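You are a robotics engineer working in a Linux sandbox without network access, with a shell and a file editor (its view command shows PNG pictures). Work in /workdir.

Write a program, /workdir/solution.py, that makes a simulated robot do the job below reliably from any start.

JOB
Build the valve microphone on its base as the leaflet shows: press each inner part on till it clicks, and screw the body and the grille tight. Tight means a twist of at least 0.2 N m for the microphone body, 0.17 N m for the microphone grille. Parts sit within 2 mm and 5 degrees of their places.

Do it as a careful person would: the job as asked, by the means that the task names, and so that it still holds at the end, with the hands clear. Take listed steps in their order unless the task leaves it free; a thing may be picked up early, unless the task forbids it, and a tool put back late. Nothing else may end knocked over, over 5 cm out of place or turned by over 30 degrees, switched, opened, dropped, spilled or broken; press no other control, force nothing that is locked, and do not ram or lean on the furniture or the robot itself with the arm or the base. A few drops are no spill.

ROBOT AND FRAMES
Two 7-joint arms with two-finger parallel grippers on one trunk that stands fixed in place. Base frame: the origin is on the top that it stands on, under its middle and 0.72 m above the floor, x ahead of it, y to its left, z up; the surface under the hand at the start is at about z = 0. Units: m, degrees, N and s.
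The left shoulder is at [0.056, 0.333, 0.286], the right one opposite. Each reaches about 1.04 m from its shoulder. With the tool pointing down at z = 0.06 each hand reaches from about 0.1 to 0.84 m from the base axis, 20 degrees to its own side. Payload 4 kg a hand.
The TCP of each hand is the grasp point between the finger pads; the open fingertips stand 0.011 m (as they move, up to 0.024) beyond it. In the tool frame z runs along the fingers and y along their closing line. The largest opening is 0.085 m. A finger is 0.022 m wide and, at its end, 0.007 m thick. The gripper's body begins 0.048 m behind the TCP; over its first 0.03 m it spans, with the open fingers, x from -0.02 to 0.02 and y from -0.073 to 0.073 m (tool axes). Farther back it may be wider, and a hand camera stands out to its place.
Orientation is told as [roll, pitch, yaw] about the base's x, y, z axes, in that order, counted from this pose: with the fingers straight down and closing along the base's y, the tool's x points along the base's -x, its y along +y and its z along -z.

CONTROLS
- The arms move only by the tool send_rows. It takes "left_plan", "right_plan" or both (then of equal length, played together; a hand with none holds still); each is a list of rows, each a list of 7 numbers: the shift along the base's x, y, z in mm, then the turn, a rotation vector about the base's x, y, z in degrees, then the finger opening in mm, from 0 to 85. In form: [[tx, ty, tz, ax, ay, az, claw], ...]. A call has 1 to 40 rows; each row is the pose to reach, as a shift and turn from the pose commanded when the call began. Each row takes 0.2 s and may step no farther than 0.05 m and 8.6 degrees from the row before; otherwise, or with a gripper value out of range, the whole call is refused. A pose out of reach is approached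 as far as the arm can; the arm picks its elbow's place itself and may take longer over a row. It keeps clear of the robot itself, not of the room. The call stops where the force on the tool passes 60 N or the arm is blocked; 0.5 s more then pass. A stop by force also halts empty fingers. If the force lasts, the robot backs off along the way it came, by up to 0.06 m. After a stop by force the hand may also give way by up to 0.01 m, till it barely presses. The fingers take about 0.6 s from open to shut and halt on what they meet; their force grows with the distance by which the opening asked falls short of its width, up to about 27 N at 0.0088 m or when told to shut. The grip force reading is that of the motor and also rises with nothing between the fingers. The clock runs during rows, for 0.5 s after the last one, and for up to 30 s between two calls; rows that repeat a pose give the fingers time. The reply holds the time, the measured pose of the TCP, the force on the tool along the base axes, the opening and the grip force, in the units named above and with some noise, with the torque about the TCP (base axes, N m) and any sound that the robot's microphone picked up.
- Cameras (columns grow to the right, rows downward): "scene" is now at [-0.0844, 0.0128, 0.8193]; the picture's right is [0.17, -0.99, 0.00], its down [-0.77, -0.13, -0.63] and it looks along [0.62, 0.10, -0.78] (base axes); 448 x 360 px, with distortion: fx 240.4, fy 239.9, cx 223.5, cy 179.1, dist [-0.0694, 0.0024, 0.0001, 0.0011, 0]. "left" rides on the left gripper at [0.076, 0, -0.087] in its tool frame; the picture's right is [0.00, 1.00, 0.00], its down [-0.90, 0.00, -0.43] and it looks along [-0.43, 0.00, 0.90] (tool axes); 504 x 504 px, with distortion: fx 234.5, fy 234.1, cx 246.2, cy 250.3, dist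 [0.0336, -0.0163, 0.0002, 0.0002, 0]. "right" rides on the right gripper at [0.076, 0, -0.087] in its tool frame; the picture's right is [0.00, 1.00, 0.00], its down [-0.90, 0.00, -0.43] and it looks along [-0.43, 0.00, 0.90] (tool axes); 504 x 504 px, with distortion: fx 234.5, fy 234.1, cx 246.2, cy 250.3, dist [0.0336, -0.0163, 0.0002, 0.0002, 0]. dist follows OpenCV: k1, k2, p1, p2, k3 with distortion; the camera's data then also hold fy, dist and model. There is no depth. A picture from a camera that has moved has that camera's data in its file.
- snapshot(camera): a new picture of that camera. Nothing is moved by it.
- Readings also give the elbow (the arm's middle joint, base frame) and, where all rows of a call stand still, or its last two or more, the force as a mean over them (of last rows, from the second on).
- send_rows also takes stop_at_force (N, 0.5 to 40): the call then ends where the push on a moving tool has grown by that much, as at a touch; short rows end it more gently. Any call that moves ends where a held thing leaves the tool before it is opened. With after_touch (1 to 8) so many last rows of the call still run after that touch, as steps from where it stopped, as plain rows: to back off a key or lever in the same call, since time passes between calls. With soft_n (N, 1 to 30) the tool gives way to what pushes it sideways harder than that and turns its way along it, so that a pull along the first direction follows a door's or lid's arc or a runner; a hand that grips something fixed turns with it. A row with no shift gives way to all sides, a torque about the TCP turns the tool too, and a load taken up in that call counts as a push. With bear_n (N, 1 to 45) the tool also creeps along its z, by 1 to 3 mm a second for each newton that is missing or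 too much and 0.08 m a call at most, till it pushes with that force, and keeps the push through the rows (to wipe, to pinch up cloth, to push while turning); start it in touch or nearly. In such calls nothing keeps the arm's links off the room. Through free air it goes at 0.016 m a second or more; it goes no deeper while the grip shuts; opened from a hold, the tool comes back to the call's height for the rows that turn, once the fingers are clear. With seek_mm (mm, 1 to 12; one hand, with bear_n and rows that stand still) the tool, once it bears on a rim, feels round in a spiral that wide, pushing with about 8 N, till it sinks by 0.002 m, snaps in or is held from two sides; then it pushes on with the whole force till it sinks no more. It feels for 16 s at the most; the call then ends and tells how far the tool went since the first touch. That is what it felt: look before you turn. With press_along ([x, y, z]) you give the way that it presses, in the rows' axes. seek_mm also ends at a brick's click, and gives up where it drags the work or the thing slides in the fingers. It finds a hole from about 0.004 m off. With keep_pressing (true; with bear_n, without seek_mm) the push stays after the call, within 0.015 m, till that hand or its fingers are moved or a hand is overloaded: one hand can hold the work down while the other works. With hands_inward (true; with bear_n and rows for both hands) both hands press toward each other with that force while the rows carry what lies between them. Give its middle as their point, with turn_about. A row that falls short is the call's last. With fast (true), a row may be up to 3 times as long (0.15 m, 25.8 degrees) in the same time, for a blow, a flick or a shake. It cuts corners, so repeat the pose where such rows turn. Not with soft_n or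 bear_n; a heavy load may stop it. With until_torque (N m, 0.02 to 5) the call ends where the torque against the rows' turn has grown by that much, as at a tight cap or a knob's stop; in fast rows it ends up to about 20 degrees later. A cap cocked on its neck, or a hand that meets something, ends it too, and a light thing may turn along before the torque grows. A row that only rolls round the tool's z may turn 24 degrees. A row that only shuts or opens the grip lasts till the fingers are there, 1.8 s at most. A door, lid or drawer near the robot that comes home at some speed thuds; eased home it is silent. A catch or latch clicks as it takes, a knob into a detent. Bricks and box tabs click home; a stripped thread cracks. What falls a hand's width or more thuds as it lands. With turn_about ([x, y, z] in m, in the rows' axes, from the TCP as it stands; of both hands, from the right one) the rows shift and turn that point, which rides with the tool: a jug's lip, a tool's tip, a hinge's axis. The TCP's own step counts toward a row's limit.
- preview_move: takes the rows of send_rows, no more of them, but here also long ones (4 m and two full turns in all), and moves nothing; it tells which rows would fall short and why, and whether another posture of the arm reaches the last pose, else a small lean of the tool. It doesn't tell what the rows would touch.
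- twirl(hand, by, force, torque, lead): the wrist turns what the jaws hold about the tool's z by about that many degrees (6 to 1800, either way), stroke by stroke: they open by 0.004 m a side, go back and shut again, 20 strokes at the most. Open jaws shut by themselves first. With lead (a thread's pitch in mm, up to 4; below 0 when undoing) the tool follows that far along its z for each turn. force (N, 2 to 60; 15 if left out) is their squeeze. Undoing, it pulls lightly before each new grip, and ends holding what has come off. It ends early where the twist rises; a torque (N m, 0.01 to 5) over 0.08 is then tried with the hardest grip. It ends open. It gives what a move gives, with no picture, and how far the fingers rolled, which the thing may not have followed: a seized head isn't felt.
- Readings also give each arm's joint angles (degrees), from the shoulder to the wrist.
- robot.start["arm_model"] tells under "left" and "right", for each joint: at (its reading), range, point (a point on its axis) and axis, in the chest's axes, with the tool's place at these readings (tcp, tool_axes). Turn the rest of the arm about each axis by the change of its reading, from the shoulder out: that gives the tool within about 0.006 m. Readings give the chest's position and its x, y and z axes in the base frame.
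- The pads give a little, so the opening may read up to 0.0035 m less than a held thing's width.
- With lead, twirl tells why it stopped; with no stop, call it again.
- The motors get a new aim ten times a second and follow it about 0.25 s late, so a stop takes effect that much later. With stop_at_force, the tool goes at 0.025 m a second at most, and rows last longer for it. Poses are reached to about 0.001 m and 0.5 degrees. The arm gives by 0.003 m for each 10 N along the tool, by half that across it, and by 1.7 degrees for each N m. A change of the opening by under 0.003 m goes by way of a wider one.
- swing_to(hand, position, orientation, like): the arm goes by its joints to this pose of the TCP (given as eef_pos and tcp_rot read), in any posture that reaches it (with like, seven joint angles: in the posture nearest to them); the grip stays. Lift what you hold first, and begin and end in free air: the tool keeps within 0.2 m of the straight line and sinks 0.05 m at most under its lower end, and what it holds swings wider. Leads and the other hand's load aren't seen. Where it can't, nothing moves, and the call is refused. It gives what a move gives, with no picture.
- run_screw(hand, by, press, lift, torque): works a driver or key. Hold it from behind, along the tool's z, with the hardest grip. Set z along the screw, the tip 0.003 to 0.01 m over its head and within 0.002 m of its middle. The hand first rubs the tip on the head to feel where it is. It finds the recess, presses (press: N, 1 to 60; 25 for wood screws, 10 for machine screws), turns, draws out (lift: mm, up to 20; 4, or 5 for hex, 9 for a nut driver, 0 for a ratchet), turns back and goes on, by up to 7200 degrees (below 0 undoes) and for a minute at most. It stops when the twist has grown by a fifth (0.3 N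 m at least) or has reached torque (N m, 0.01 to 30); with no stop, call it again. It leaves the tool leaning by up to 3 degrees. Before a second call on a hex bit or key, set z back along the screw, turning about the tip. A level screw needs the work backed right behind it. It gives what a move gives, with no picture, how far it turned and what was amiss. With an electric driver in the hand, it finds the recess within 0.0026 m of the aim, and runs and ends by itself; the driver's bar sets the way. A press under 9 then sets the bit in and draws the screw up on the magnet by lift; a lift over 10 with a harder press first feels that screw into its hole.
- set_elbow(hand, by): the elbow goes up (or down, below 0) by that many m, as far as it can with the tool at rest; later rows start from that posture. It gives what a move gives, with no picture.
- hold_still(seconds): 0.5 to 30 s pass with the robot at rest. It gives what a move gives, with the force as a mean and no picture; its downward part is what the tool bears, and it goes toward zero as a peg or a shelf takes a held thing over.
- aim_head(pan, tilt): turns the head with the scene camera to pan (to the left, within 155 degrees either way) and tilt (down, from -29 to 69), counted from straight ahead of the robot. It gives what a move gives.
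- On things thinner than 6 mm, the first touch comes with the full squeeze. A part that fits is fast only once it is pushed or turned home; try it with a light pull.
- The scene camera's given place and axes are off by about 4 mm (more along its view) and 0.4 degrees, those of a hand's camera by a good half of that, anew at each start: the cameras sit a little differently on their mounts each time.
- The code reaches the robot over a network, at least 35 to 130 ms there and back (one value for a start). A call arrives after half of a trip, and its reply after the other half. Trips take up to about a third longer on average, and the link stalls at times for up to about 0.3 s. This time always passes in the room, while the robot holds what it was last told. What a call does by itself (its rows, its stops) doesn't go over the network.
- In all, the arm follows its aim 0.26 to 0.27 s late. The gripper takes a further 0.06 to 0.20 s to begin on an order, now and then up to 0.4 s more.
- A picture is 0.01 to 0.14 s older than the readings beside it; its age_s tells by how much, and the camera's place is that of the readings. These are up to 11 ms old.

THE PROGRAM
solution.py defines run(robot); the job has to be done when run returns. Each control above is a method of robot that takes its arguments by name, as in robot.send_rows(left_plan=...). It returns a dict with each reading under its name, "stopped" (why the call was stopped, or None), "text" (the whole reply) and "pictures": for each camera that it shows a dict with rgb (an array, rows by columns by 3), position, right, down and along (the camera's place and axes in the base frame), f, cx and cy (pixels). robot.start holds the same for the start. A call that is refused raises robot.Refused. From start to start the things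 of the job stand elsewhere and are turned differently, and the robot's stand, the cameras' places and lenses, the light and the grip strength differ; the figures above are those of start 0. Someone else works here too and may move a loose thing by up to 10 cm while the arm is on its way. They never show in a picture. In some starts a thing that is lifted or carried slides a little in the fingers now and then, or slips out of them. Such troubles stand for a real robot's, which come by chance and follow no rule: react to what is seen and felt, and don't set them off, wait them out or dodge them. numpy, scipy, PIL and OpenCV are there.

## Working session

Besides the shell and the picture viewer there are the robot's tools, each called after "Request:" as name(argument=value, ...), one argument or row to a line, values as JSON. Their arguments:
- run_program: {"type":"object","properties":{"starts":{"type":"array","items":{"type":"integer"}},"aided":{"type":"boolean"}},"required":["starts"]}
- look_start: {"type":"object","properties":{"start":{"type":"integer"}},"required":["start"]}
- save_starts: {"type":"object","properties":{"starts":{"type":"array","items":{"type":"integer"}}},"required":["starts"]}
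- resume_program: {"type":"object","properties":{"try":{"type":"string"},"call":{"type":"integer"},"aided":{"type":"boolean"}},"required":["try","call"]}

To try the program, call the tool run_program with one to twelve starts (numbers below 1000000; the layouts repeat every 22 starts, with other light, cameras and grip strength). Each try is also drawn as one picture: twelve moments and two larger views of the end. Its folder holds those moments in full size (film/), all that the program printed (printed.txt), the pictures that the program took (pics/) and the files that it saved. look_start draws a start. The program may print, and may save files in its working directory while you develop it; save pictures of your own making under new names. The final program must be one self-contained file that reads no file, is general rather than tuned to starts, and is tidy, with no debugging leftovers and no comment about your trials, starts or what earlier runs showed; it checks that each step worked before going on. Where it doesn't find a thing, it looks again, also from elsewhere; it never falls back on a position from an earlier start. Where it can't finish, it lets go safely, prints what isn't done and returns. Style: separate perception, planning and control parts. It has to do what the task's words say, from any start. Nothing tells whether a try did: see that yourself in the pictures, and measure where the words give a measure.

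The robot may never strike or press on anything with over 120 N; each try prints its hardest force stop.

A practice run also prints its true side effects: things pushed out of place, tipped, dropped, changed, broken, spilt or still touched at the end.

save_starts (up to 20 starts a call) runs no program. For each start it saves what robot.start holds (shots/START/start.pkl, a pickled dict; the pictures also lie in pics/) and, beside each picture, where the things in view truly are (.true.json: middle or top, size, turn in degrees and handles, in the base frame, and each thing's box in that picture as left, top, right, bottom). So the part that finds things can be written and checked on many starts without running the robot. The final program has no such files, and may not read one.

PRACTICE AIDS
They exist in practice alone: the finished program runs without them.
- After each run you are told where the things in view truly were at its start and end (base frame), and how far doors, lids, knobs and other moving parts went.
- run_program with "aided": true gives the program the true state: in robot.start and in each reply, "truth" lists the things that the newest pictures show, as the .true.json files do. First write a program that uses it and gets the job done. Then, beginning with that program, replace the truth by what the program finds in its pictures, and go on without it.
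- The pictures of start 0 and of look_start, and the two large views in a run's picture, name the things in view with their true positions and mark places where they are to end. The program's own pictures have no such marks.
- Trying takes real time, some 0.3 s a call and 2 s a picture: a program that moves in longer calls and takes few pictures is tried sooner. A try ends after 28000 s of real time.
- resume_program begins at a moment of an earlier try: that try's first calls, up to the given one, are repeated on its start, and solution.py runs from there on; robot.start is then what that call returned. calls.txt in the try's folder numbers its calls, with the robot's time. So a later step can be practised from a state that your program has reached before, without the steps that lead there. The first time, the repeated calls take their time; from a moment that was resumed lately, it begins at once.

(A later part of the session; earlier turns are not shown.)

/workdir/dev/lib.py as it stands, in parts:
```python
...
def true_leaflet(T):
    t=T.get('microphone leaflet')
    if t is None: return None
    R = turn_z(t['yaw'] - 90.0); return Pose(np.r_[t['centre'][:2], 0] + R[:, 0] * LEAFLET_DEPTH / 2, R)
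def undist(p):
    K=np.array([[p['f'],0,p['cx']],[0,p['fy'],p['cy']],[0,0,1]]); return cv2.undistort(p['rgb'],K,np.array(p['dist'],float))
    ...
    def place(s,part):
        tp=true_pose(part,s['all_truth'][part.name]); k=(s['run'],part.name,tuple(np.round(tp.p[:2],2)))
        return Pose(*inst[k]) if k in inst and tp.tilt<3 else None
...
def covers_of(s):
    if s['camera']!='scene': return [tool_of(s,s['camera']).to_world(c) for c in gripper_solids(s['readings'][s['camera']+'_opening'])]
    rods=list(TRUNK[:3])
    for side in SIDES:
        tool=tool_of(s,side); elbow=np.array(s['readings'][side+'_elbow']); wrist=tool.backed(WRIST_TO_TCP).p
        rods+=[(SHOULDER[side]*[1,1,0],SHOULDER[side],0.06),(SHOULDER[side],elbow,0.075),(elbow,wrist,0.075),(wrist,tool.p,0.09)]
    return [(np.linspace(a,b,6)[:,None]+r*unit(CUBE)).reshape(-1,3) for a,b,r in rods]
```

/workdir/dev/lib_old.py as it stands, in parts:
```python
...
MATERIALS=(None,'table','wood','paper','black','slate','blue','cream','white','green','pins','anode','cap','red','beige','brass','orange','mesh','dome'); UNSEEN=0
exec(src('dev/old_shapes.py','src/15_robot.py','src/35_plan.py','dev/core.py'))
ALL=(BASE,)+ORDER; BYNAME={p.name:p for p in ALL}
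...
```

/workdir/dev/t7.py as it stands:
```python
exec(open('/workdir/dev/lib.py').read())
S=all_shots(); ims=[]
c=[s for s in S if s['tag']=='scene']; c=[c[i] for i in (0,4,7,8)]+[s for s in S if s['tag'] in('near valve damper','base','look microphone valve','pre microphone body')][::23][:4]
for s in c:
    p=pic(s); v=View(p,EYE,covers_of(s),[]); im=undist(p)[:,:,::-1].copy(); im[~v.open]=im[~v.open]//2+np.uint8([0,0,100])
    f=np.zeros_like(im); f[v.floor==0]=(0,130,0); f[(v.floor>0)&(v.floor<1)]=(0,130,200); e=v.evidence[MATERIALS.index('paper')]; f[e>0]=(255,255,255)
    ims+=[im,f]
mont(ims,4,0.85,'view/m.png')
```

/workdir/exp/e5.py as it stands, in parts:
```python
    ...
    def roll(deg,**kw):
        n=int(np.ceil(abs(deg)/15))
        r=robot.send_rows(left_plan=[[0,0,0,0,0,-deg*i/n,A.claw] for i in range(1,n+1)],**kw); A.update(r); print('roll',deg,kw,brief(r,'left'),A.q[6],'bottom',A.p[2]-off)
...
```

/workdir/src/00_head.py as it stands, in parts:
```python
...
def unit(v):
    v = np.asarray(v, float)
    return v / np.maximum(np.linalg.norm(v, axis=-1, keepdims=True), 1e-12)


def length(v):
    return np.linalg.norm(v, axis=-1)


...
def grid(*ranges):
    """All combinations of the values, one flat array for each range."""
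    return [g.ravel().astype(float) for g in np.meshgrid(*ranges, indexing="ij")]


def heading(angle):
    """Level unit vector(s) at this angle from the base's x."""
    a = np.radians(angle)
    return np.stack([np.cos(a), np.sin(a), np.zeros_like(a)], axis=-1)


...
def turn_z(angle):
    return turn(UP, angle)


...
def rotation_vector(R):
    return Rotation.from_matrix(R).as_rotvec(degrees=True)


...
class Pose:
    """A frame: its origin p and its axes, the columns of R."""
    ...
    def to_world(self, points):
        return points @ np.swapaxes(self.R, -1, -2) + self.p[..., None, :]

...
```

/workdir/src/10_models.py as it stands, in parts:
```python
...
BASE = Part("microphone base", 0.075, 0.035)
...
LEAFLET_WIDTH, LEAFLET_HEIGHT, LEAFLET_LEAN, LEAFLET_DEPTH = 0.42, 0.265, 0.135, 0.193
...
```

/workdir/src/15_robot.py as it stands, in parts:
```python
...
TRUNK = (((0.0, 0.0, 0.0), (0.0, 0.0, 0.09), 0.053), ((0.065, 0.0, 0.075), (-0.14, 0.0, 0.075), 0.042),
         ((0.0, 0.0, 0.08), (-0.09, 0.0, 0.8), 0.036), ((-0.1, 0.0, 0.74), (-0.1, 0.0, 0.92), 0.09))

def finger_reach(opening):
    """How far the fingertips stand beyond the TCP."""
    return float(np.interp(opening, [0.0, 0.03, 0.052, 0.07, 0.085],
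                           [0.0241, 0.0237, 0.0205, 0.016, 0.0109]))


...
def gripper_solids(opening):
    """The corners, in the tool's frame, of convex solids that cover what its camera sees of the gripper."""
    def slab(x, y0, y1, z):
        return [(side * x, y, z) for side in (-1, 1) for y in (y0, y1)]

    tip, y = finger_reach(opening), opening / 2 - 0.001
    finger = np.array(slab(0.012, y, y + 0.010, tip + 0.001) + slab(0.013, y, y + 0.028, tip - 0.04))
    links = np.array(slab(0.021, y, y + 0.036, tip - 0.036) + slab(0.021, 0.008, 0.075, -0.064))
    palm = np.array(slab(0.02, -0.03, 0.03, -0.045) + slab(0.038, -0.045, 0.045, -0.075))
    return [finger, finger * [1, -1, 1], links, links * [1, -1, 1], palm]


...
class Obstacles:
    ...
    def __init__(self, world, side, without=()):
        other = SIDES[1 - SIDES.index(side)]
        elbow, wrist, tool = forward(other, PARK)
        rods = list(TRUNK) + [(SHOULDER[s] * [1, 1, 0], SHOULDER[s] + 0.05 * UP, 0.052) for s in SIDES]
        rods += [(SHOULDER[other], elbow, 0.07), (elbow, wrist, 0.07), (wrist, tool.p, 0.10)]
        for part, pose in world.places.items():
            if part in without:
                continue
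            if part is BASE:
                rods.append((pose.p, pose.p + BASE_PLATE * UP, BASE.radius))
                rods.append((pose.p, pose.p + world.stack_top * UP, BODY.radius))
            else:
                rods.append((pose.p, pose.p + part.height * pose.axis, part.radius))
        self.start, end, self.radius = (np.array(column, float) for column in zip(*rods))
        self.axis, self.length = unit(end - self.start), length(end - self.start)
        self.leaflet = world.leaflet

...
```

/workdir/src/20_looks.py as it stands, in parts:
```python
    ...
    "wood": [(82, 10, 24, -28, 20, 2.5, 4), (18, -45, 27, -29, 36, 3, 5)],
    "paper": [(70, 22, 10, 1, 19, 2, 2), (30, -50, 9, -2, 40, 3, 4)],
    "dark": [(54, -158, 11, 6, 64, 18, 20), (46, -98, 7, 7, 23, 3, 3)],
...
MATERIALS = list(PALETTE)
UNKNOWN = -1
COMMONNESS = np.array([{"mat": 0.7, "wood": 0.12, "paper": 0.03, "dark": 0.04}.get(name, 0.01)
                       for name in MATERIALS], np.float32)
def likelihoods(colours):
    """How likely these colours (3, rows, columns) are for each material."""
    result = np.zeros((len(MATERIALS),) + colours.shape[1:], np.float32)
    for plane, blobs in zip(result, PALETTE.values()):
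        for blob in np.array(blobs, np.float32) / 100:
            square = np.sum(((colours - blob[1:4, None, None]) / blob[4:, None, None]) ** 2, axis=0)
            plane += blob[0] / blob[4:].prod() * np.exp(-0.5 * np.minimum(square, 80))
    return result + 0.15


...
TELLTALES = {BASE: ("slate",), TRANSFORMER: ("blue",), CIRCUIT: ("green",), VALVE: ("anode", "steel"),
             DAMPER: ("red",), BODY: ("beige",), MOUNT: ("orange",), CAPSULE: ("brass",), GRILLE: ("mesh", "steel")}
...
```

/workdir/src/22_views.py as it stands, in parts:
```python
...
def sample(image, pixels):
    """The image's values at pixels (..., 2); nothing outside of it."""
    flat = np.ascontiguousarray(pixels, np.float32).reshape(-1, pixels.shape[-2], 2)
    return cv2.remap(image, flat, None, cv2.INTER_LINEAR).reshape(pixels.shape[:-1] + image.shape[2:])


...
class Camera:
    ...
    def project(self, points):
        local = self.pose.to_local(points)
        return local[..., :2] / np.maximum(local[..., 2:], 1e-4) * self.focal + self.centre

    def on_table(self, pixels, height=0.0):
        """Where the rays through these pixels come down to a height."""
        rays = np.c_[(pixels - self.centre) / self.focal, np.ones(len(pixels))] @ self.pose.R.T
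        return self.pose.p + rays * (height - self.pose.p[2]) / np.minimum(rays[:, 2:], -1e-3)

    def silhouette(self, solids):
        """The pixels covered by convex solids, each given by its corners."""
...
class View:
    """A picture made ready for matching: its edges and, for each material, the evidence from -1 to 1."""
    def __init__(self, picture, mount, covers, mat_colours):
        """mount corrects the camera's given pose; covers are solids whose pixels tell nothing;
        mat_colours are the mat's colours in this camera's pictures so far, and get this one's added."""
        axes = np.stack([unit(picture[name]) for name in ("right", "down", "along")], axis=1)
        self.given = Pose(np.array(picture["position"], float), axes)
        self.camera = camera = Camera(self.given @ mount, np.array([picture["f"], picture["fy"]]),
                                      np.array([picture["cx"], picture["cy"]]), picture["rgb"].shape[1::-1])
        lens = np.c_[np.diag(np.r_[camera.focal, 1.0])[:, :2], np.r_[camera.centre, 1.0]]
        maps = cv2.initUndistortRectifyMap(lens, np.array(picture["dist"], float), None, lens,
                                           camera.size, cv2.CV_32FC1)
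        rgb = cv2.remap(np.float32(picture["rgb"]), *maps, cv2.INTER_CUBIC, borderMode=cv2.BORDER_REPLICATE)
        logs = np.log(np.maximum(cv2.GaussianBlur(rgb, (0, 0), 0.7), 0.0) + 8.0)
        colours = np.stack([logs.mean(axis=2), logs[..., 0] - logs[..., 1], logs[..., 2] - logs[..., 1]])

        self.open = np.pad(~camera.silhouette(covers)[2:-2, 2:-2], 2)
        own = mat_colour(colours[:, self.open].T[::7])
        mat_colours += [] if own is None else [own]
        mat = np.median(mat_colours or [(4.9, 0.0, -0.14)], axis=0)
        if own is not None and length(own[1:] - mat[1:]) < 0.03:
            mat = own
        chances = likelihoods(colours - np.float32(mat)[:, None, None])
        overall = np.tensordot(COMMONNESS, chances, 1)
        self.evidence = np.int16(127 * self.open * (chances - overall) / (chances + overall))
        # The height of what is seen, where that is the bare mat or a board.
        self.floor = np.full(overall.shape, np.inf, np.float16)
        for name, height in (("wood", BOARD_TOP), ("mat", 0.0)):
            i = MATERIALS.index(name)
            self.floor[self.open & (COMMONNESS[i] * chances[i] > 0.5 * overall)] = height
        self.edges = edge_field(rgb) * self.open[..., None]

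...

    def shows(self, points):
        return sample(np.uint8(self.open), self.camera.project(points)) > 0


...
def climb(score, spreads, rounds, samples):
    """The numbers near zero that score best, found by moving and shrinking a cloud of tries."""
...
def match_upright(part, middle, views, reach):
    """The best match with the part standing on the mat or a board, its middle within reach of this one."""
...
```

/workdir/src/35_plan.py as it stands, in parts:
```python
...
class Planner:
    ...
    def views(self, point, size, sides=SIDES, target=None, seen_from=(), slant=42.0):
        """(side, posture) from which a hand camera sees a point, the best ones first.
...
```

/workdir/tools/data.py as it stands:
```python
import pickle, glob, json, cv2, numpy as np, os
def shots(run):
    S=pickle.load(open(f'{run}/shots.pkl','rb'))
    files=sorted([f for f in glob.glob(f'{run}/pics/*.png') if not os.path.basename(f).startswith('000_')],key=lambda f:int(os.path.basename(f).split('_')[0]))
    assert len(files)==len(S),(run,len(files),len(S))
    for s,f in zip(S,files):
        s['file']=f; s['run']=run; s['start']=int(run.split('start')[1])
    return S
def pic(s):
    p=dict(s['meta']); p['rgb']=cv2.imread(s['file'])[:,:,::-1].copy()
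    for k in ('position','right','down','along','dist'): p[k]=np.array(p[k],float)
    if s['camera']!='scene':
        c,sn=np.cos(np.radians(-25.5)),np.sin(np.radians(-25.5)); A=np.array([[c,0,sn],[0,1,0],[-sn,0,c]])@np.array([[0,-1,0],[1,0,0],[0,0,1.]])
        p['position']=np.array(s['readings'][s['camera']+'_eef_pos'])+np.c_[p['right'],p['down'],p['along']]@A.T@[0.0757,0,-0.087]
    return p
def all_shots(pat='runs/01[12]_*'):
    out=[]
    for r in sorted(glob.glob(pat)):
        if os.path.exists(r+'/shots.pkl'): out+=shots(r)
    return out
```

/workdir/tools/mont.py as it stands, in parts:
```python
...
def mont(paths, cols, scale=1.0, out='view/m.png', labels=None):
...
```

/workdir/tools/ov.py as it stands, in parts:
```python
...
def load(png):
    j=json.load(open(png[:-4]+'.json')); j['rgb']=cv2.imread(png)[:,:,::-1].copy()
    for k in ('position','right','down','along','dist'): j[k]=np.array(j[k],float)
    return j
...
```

View /workdir/view/m.png

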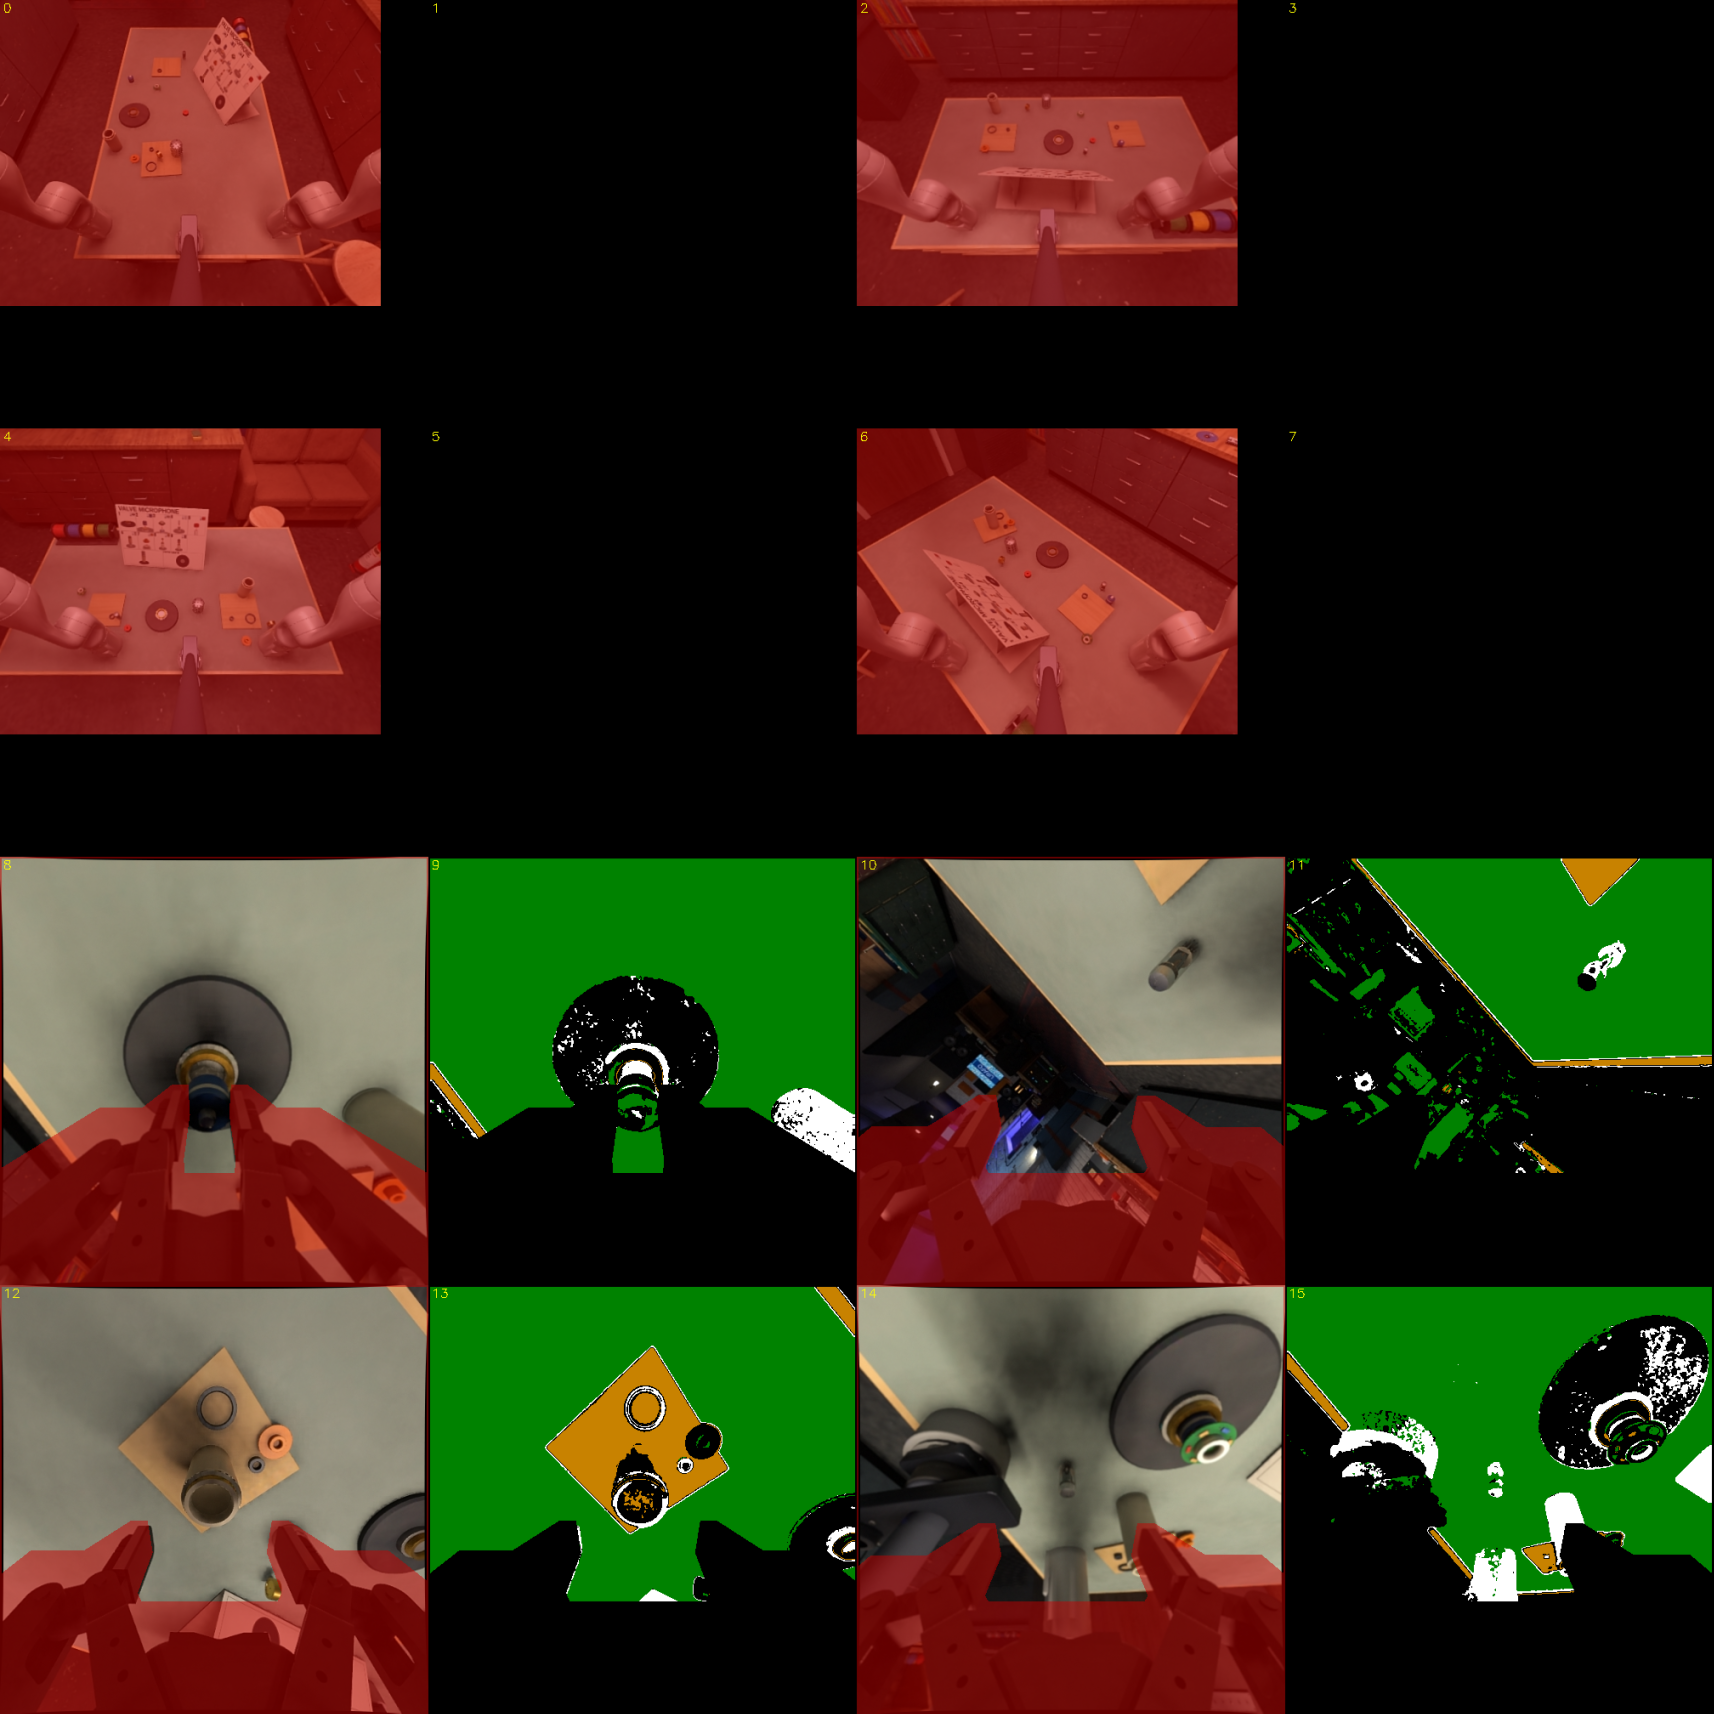

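```bash
cd /workdir && python3 - <<'EOF'
r=open('src/15_robot.py').read()
r=r.replace('''((0.0, 0.0, 0.08), (-0.09, 0.0, 0.8), 0.036), ((-0.1, 0.0, 0.74), (-0.1, 0.0, 0.92), 0.09))''','''((0.0, 0.0, 0.08), (-0.075, 0.0, 0.68), 0.036))
HEAD = ((-0.09, 0.0, 0.66), (-0.1, 0.0, 0.92), 0.09)''')
r=r.replace('rods = list(TRUNK) + [(SH','rods = [*TRUNK, HEAD] + [(SH')
r=r.replace('tip, y = finger_reach(opening), opening / 2 - 0.001','tip, y = finger_reach(opening), opening / 2 - 0.003')
r=r.replace('slab(0.012, y, y + 0.010, tip + 0.001) + slab(0.013, y, y + 0.028, tip - 0.04)','slab(0.013, y, y + 0.013, tip + 0.002) + slab(0.013, y, y + 0.03, tip - 0.04)')
open('src/15_robot.py','w').write(r)
EOF
sed -i "s/c=\[c\[i\] for i in (0,4,7,8)\]+.*/c=[c[i] for i in (0,4,6,7,8,9,12,14)]/; s/0.85,'view/1.0,'view/" dev/t7.py; python3 dev/t7.py
```

```text
(no output)
```

View /workdir/view/m.png

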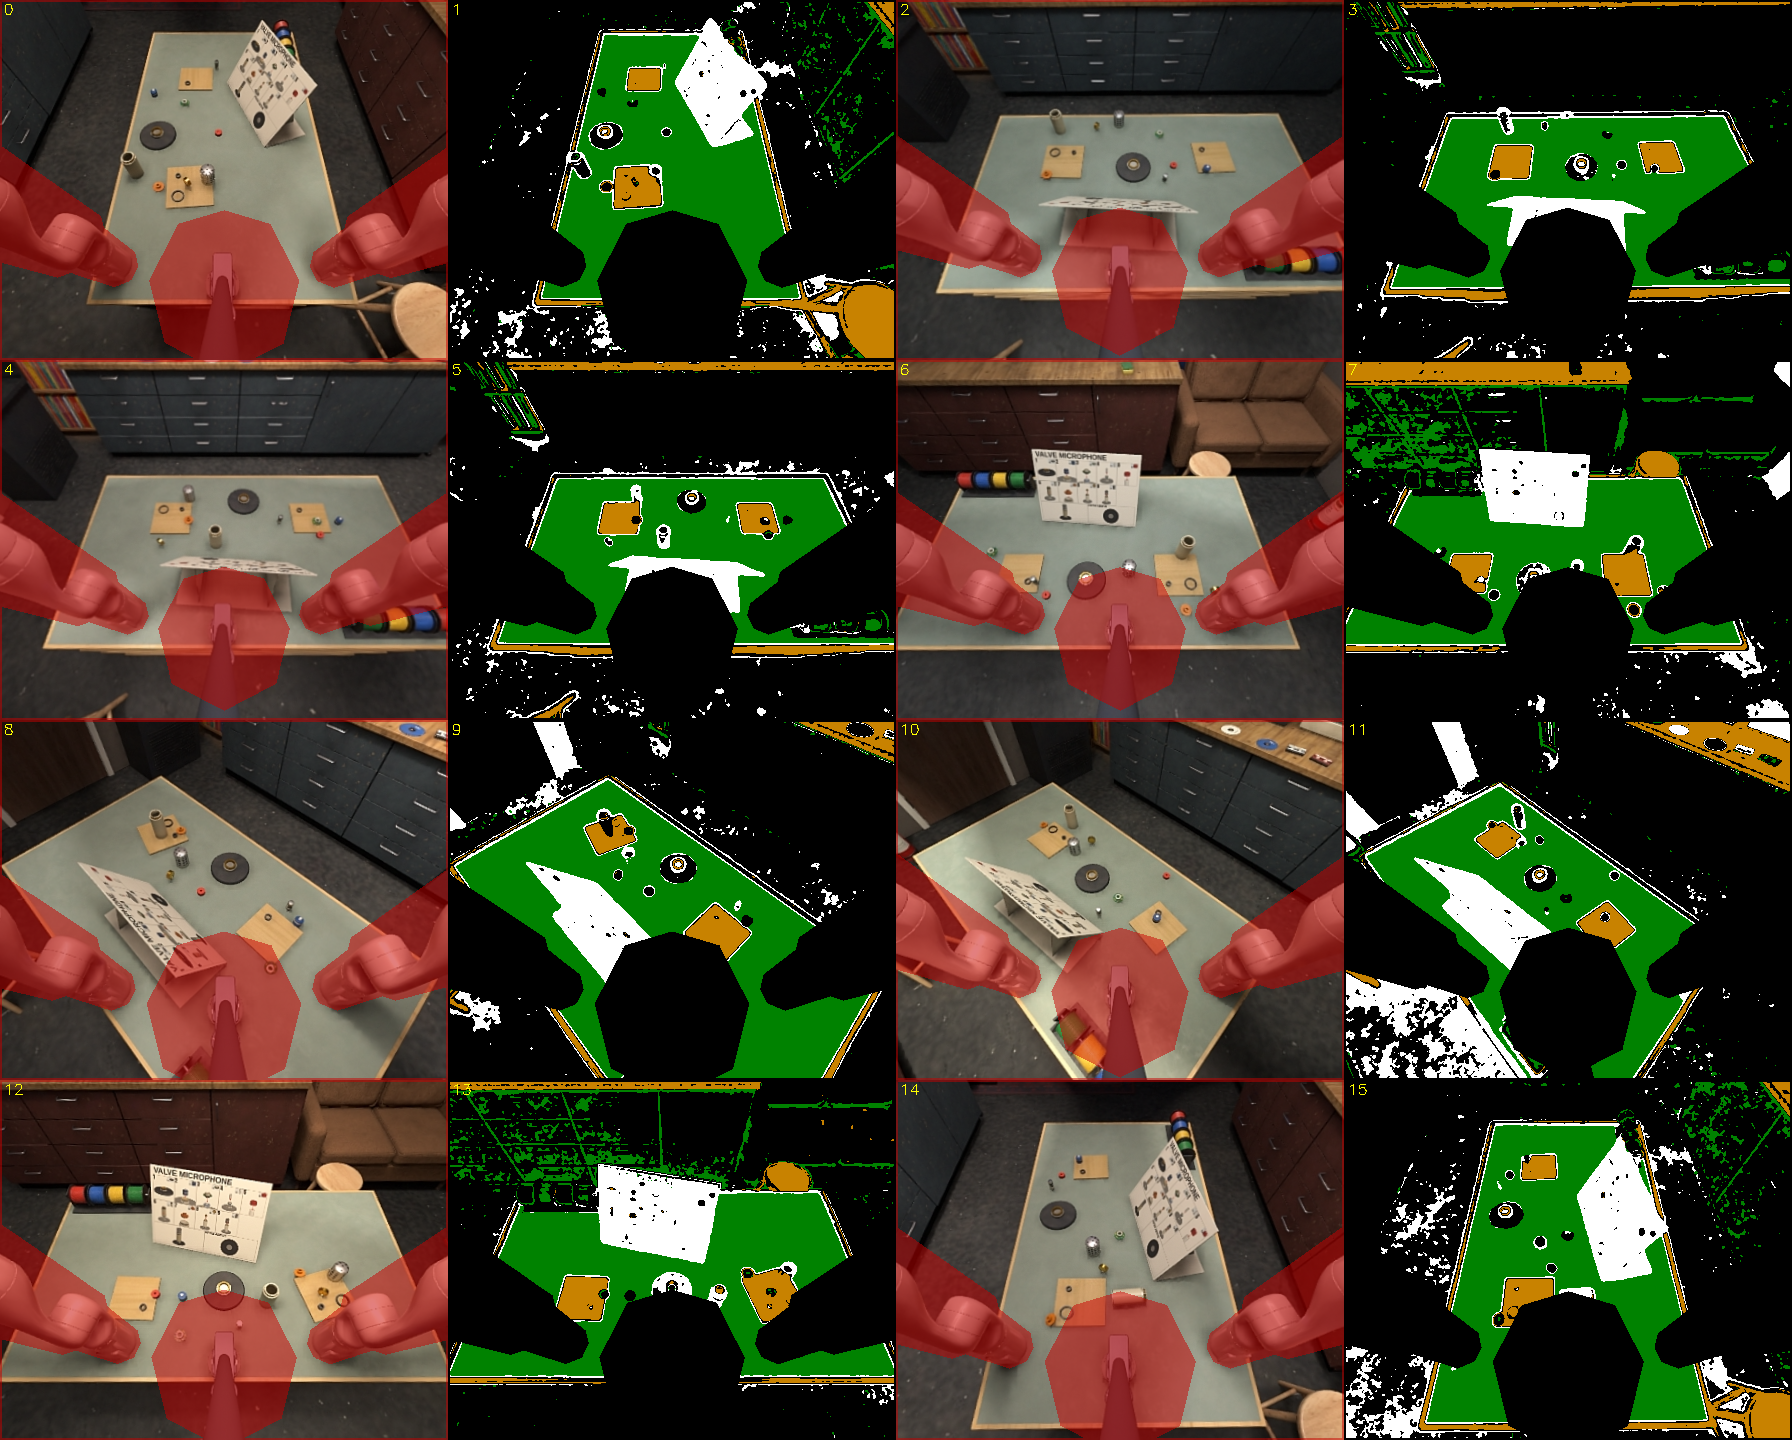

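```bash
cd /workdir && python3 - <<'EOF'
v=open('src/22_views.py').read()
a=v.index('        chances = likelihoods'); b=v.index('        self.edges = edge_field')
v=v[:a]+'''        chances = likelihoods(colours - np.float32(mat)[:, None, None])
        overall = np.tensordot(COMMONNESS, chances, 1) + 0.2
        self.evidence = np.int16(127 * self.open * (chances - overall) / (chances + overall))
        likeliest = np.argmax(COMMONNESS[:, None, None] * chances, axis=0)
        self.labels = np.where(self.open & (overall > 0.5), likeliest, UNKNOWN).astype(np.int8)
'''+v[b:]
v=v.replace('''    def shows(self, points):''','''    def where(self, *materials):
        return np.isin(self.labels, [MATERIALS.index(name) for name in materials])

    def shows(self, points):''')
v+='''

def likely_places(part, view, table, count):
    """Points on the table, as many as count at most, where a view shows blobs of the part's colours."""
    cell = max(0.003, part.radius / 8)
    x, y = (np.arange(low, high, cell) for low, high in zip(table.min(axis=0) - 0.03, table.max(axis=0) + 0.03))
    points = np.stack(grid(x, y, 0.015), axis=-1).reshape(len(x), len(y), 3)
    colour = np.max([view.evidence[MATERIALS.index(name)] for name in TELLTALES[part]], axis=0)
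    plan = sample(np.maximum(colour, 0) / np.float32(127), view.camera.project(points))
    size = np.hypot(part.radius, part.height / 2) / cell
    blobs = cv2.GaussianBlur(plan, (0, 0), 0.4 * size) - cv2.GaussianBlur(plan, (0, 0), 1.2 * size)
    peaks = (blobs > 0.12) & (blobs == ndimage.maximum_filter(blobs, int(1.5 * size)))
    found = points[peaks][np.argsort(-blobs[peaks])]
    return found[depth_within(table, found) > -0.03][:count]


def depth_within(outline, points):
    """How far points lie inside a convex outline (n, 2) that runs anticlockwise."""
    inward = unit(np.roll(outline, -1, axis=0) - outline)[:, ::-1] * [-1, 1]
    return np.min(points[..., :2] @ inward.T - np.sum(outline * inward, axis=1), axis=-1)


def find_table(views):
    """The outline of the table's mat in the head camera's views; None if they show none."""
    corners = []
    for view in views:
        mat = cv2.morphologyEx(np.uint8(view.where("mat")), cv2.MORPH_OPEN, np.ones((5, 5)))
        _, pieces, statistics, _ = cv2.connectedComponentsWithStats(mat)
        large = 1 + np.flatnonzero(statistics[1:, cv2.CC_STAT_AREA] > 1500)
        corners += [view.camera.on_table(np.argwhere(np.isin(pieces, large))[:, ::-1])[:, :2]]
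    corners = np.float32(np.concatenate(corners))
    if not len(corners):
        return None
    return cv2.convexHull(cv2.boxPoints(cv2.minAreaRect(corners * 1000)))[:, 0] / 1000


def match_leaflet(views, table):
    """The leaflet's pose, and the share of it that looks like paper in these views."""
    half, top = LEAFLET_WIDTH / 2, (-LEAFLET_LEAN, LEAFLET_HEIGHT)
    card = np.array([(x, y, z) for x, z in ((0.0, 0.0), top) for y in (-half, half)])
    stand = np.array([(x, y, 0.0) for x in (0.0, -LEAFLET_DEPTH) for y in (-0.15, 0.15)]
                     + [(0.6 * top[0], y, 0.6 * top[1]) for y in (-0.12, 0.12)])
    values = [np.float32(1.4 * view.where("paper") - 0.6 * view.where("mat", "wood") - 0.4 * view.open)
              for view in views]

    def pose(place):
        return Pose(np.r_[place[:2], 0.0] + heading(place[2]) * LEAFLET_LEAN / 2, turn_z(place[2]))

    def covered(place):
        solids = [pose(place).to_world(solid) for solid in (card, stand)]
        return np.concatenate([value[view.camera.silhouette(solids)] for view, value in zip(views, values)])

    def improved(place, spreads, rounds):
        return place + climb(lambda changes: np.array([covered(place + change).sum() for change in changes]),
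                             np.array(spreads), rounds, 40)

    x, y = grid(*(np.arange(low, high, 0.04) for low, high in zip(table.min(axis=0), table.max(axis=0))))
    middles = np.c_[x, y, np.full(len(x), LEAFLET_HEIGHT / 3)]
    middles = middles[depth_within(table, middles) > 0]
    paper = sum(sample(cv2.blur(np.maximum(value, 0), (41, 41)), view.camera.project(middles))
                for view, value in zip(views, values))
    places = [improved(np.r_[middles[paper.argmax(), :2], yaw], (0.04, 0.04, 12.0), 4) for yaw in range(0, 360, 30)]
    places = [improved(place, (0.015, 0.015, 5.0), 8) for place in sorted(places, key=lambda p: -covered(p).sum())[:3]]
    best = max(places, key=lambda place: covered(place).sum())
    return pose(best), float(np.sum(covered(best) > 0) / max(np.sum(covered(best) != 0), 1))
'''
open('src/22_views.py','w').write(v)
s=open('src/20_looks.py').read()
s=s.replace('return result + 0.15','return result + 0.05').replace('"paper": [(70, 22, 10, 1, 19, 2, 2), (30, -50, 9, -2, 40, 3, 4)]','"paper": [(70, 22, 10, 1, 19, 2, 2), (30, -35, 9, -1, 32, 3, 3)]')
s=s.replace('"paper": 0.03, "dark": 0.04','"paper": 0.05, "dark": 0.05')
open('src/20_looks.py','w').write(s)
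EOF
sed -i 's/rods=list(TRUNK\[:3\])/rods=[]/' dev/lib.py
cat > dev/t7.py <<'EOF'
exec(open('/workdir/dev/lib.py').read())
S=all_shots(); ims=[]
c=[s for s in S if s['tag']=='scene']
for s in c:
    p=pic(s); v=View(p,EYE,covers_of(s),[]); im=undist(p)[:,:,::-1].copy(); t0=time.time()
    table=find_table([v]); lf,share=match_leaflet([v],table); t1=time.time()
    T=[x for x in S if x['run']==s['run']][-1]['all_truth']; tl=true_leaflet(T); tb=np.array(s['all_truth'][BASE.name]['centre'])
    ms=[match_upright(BASE,q,[v],0.015) for q in likely_places(BASE,v,table,4)]; ms.sort(key=lambda m:-m.score)
    print(s['start'],'leaflet',(lf.p-tl.p)[:2]*1000,rotation_vector(lf.R@tl.R.T)[2].round(1),round(share,2),'%.1fs'%(t1-t0),'base',(ms[0].pose.p-tb)[:2]*1000,np.array([m.score for m in ms]),'table',length(np.diff(table,axis=0))[:2],depth_within(table,tb).round(2))
    f=np.zeros_like(im); f[v.where('mat')]=(0,130,0); f[v.where('wood')]=(0,130,200); f[v.where('paper')]=(255,255,255); f[v.where('slate')]=(150,0,150)
    im=(im*0.4+f*0.6).astype(np.uint8)
    cv2.polylines(im,[v.camera.project(np.c_[table,np.zeros(4)]).astype(np.int32)],True,(0,0,255))
    cv2.polylines(im,[v.camera.project(lf.to_world(np.array([(0,-.21,0),(0,.21,0),(-.135,.21,.265),(-.135,-.21,.265)]))).astype(np.int32)],True,(255,0,0))
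    ims+=[im]
mont(ims[1:],4,1.0,'view/m.png')
EOF
python3 dev/t7.py
```

```text
Traceback (most recent call last):
  File "/workdir/dev/t7.py", line 9, in <module>
    print(s['start'],'leaflet',(lf.p-tl.p)[:2]*1000,rotation_vector(lf.R@tl.R.T)[2].round(1),round(share,2),'%.1fs'%(t1-t0),'base',(ms[0].pose.p-tb)[:2]*1000,np.array([m.score for m in ms]),'table',length(np.diff(table,axis=0))[:2],depth_within(table,tb).round(2))
                                     ^^^^
AttributeError: 'NoneType' object has no attribute 'p'
```

View /workdir/view/m.png

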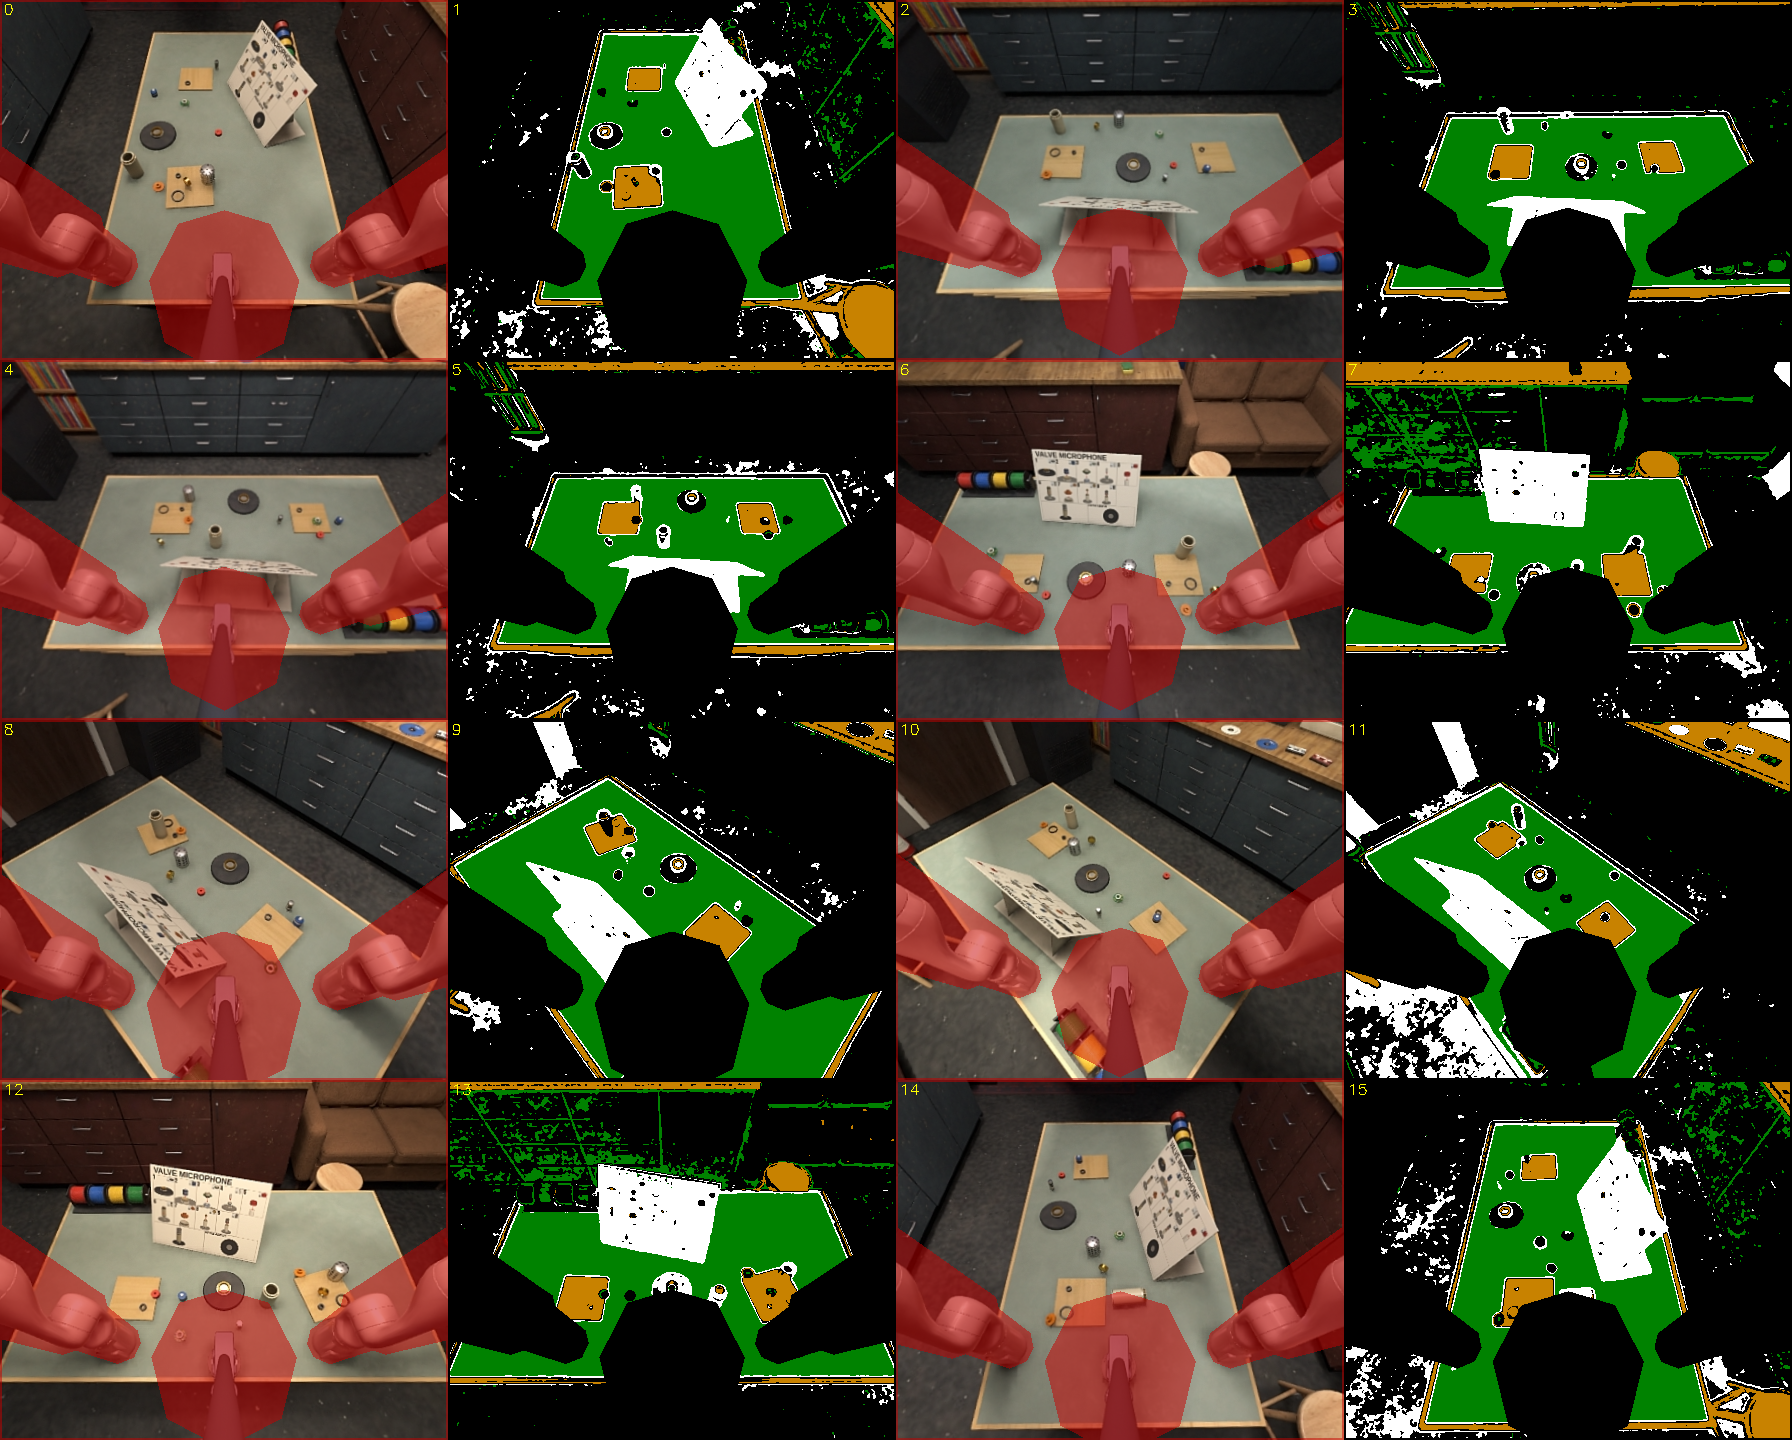

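```bash
cd /workdir && cat exp/s1.py | head -40; ls runs/010_start44/ runs/010_start44/pics; python3 -c "
import pickle
d=pickle.load(open('runs/010_start44/survey.pkl','rb')); print(type(d), len(d)); log=d[0]; print(len(log)); print(str(log[0])[:1500])
L=pickle.load(open('exp/layouts.pkl','rb')); print(type(L), len(L))"
```

```text
import pickle
class H:
    def __init__(s,robot,side): s.robot=robot; s.side=side; s.up(robot.start)
    def up(s,r):
        s.r=r; s.pose=Pose(np.array(r[s.side+'_eef_pos']),Rotation.from_euler('xyz',r[s.side+'_tcp_rot'],degrees=True).as_matrix()@TOOL_DOWN); s.q=np.array(r[s.side+'_joint angles'])
    def rows(s,T):
        rows=np.c_[(T.p-s.pose.p)*1000,rotation_vector(T.R@s.pose.R.T),np.full(len(T.p),85.)].tolist()
        r=s.robot.send_rows(**{s.side+'_plan':rows+rows[-1:]}); s.up(r)
        pass
    def joint(s,q):
        Q=s.q+np.linspace(0,1,200)[:,None]*(q-s.q); T=forward(s.side,Q)[2]
        c=np.r_[0,np.cumsum(np.maximum(length(np.diff(T.p,axis=0))/0.04,length(rotation_vector(T.R[1:]@np.swapaxes(T.R[:-1],1,2)))/7))]
        n=int(np.ceil(c[-1])); idx=np.minimum(np.searchsorted(c,np.linspace(0,c[-1],n+1)[1:]),199); s.rows(T[idx])
    def swing(s,q):
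        T=forward(s.side,q)[2]
        r=s.robot.swing_to(hand=s.side,position=T.p.tolist(),orientation=Rotation.from_matrix(T.R@TOOL_DOWN).as_euler('xyz',degrees=True).tolist(),like=q.tolist()); s.up(r)
def run(robot):
    Hs=[H(robot,s) for s in SIDES]; log=[]; T={}
    def snap(cam,h=None):
        r=robot.snapshot(camera=cam); log.append((cam,r['pictures'][cam],None if h is None else (h.pose.p,h.pose.R,0.085),{x.side:x.q for x in Hs}))
        for t in r['truth']: T[t['name']]=t
    plans={}
    for h in Hs: plans[h.side+'_plan']=[[0,0,(0.40-h.pose.p[2])*1000*i/4,0,0,0,85] for i in (1,2,3,4)]
    r=robot.send_rows(**plans)
    for h in Hs: h.up(r)
    for h in Hs: h.swing(PARK)
    robot.aim_head(pan=0,tilt=58); snap('scene')
    for h in Hs:
        m=MIRROR[h.side]; snap(h.side,h)
        for p,lean in [((0.48,0.48,0.37),18),((0.74,0.20,0.37),30),((0.48,0.10,0.37),20),((0.25,0.12,0.38),15)]:
            q,ok=inverse(h.side,leaning_tool(h.side,np.array(p)*[1,m,1],lean))
            h.joint(q); snap(h.side,h)
        h.joint(PARK)
    pickle.dump((log,T),open('survey.pkl','wb'))
runs/010_start44/:
calls.txt
film
film.png
pics
printed.txt
solution.py
survey.pkl

runs/010_start44/pics:
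000_left.json
000_left.png
000_right.json
000_right.png
000_scene.json
000_scene.png
007_scene.json
007_scene.png
008_left.json
008_left.png
010_left.json
010_left.png
013_left.json
013_left.png
015_left.json
015_left.png
017_left.json
017_left.png
020_right.json
020_right.png
022_right.json
022_right.png
025_right.json
025_right.png
027_right.json
027_right.png
029_right.json
029_right.png
<class 'tuple'> 2
11
('scene', {'position': array([-0.0905, -0.    ,  0.8106]), 'right': array([ 0., -1.,  0.]), 'down': array([-0.848,  0.   , -0.53 ]), 'along': array([ 0.53 ,  0.   , -0.848]), 'f': 224.0, 'cx': 223.5, 'cy': 179.1, 'fy': 223.5, 'dist': array([-0.0694,  0.0024,  0.0001,  0.0011,  0.    ]), 'model': 'radial', 'age_s': 0.035, 'rgb': array([[[129, 120, 101],
        [130, 123, 103],
        [126, 122, 102],
        ...,
        [ 19,   7,   1],
        [ 20,   8,   2],
        [ 22,  11,   4]],

       [[129, 122, 105],
        [103,  98,  80],
        [ 92,  90,  71],
        ...,
        [ 22,   9,   4],
        [ 25,  12,   5],
        [ 23,   9,   2]],

       [[ 84,  80,  65],
        [ 84,  82,  65],
        [ 86,  86,  68],
        ...,
        [ 25,  12,   7],
        [ 26,  12,   6],
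        [ 26,  12,   5]],

       ...,

       [[ 39,  35,  30],
        [ 39,  36,  31],
        [ 43,  40,  35],
        ...,
        [ 38,  22,  11],
        [ 36,  22,  11],
        [ 34,  20,   9]],

       [[ 40,  36,  31],
        [ 42,  39,  34],
        [ 43,  41,  35],
        ...,
        [ 38,  24,  12],
        [ 37,  23,  11],
        [ 35,  21,   9]],

       [[ 40,  36,  30],
        [ 42,  39,  33],
        [ 44,  42,  36],
        ...,
        [ 37,  23,  12],
        [ 36,  23,  12],
        [ 34,  21,  10]]], shape=(360, 448, 3), dtype=uint8)}, None, {'left': array([-75.9,   8.1,  -0.7,  81.8,   0. ,  85.2,   0.2]), 'right': array([-74.6,   8. ,   0.7,  82. ,  -0.2,  85.1, 
<class 'list'> 22
```

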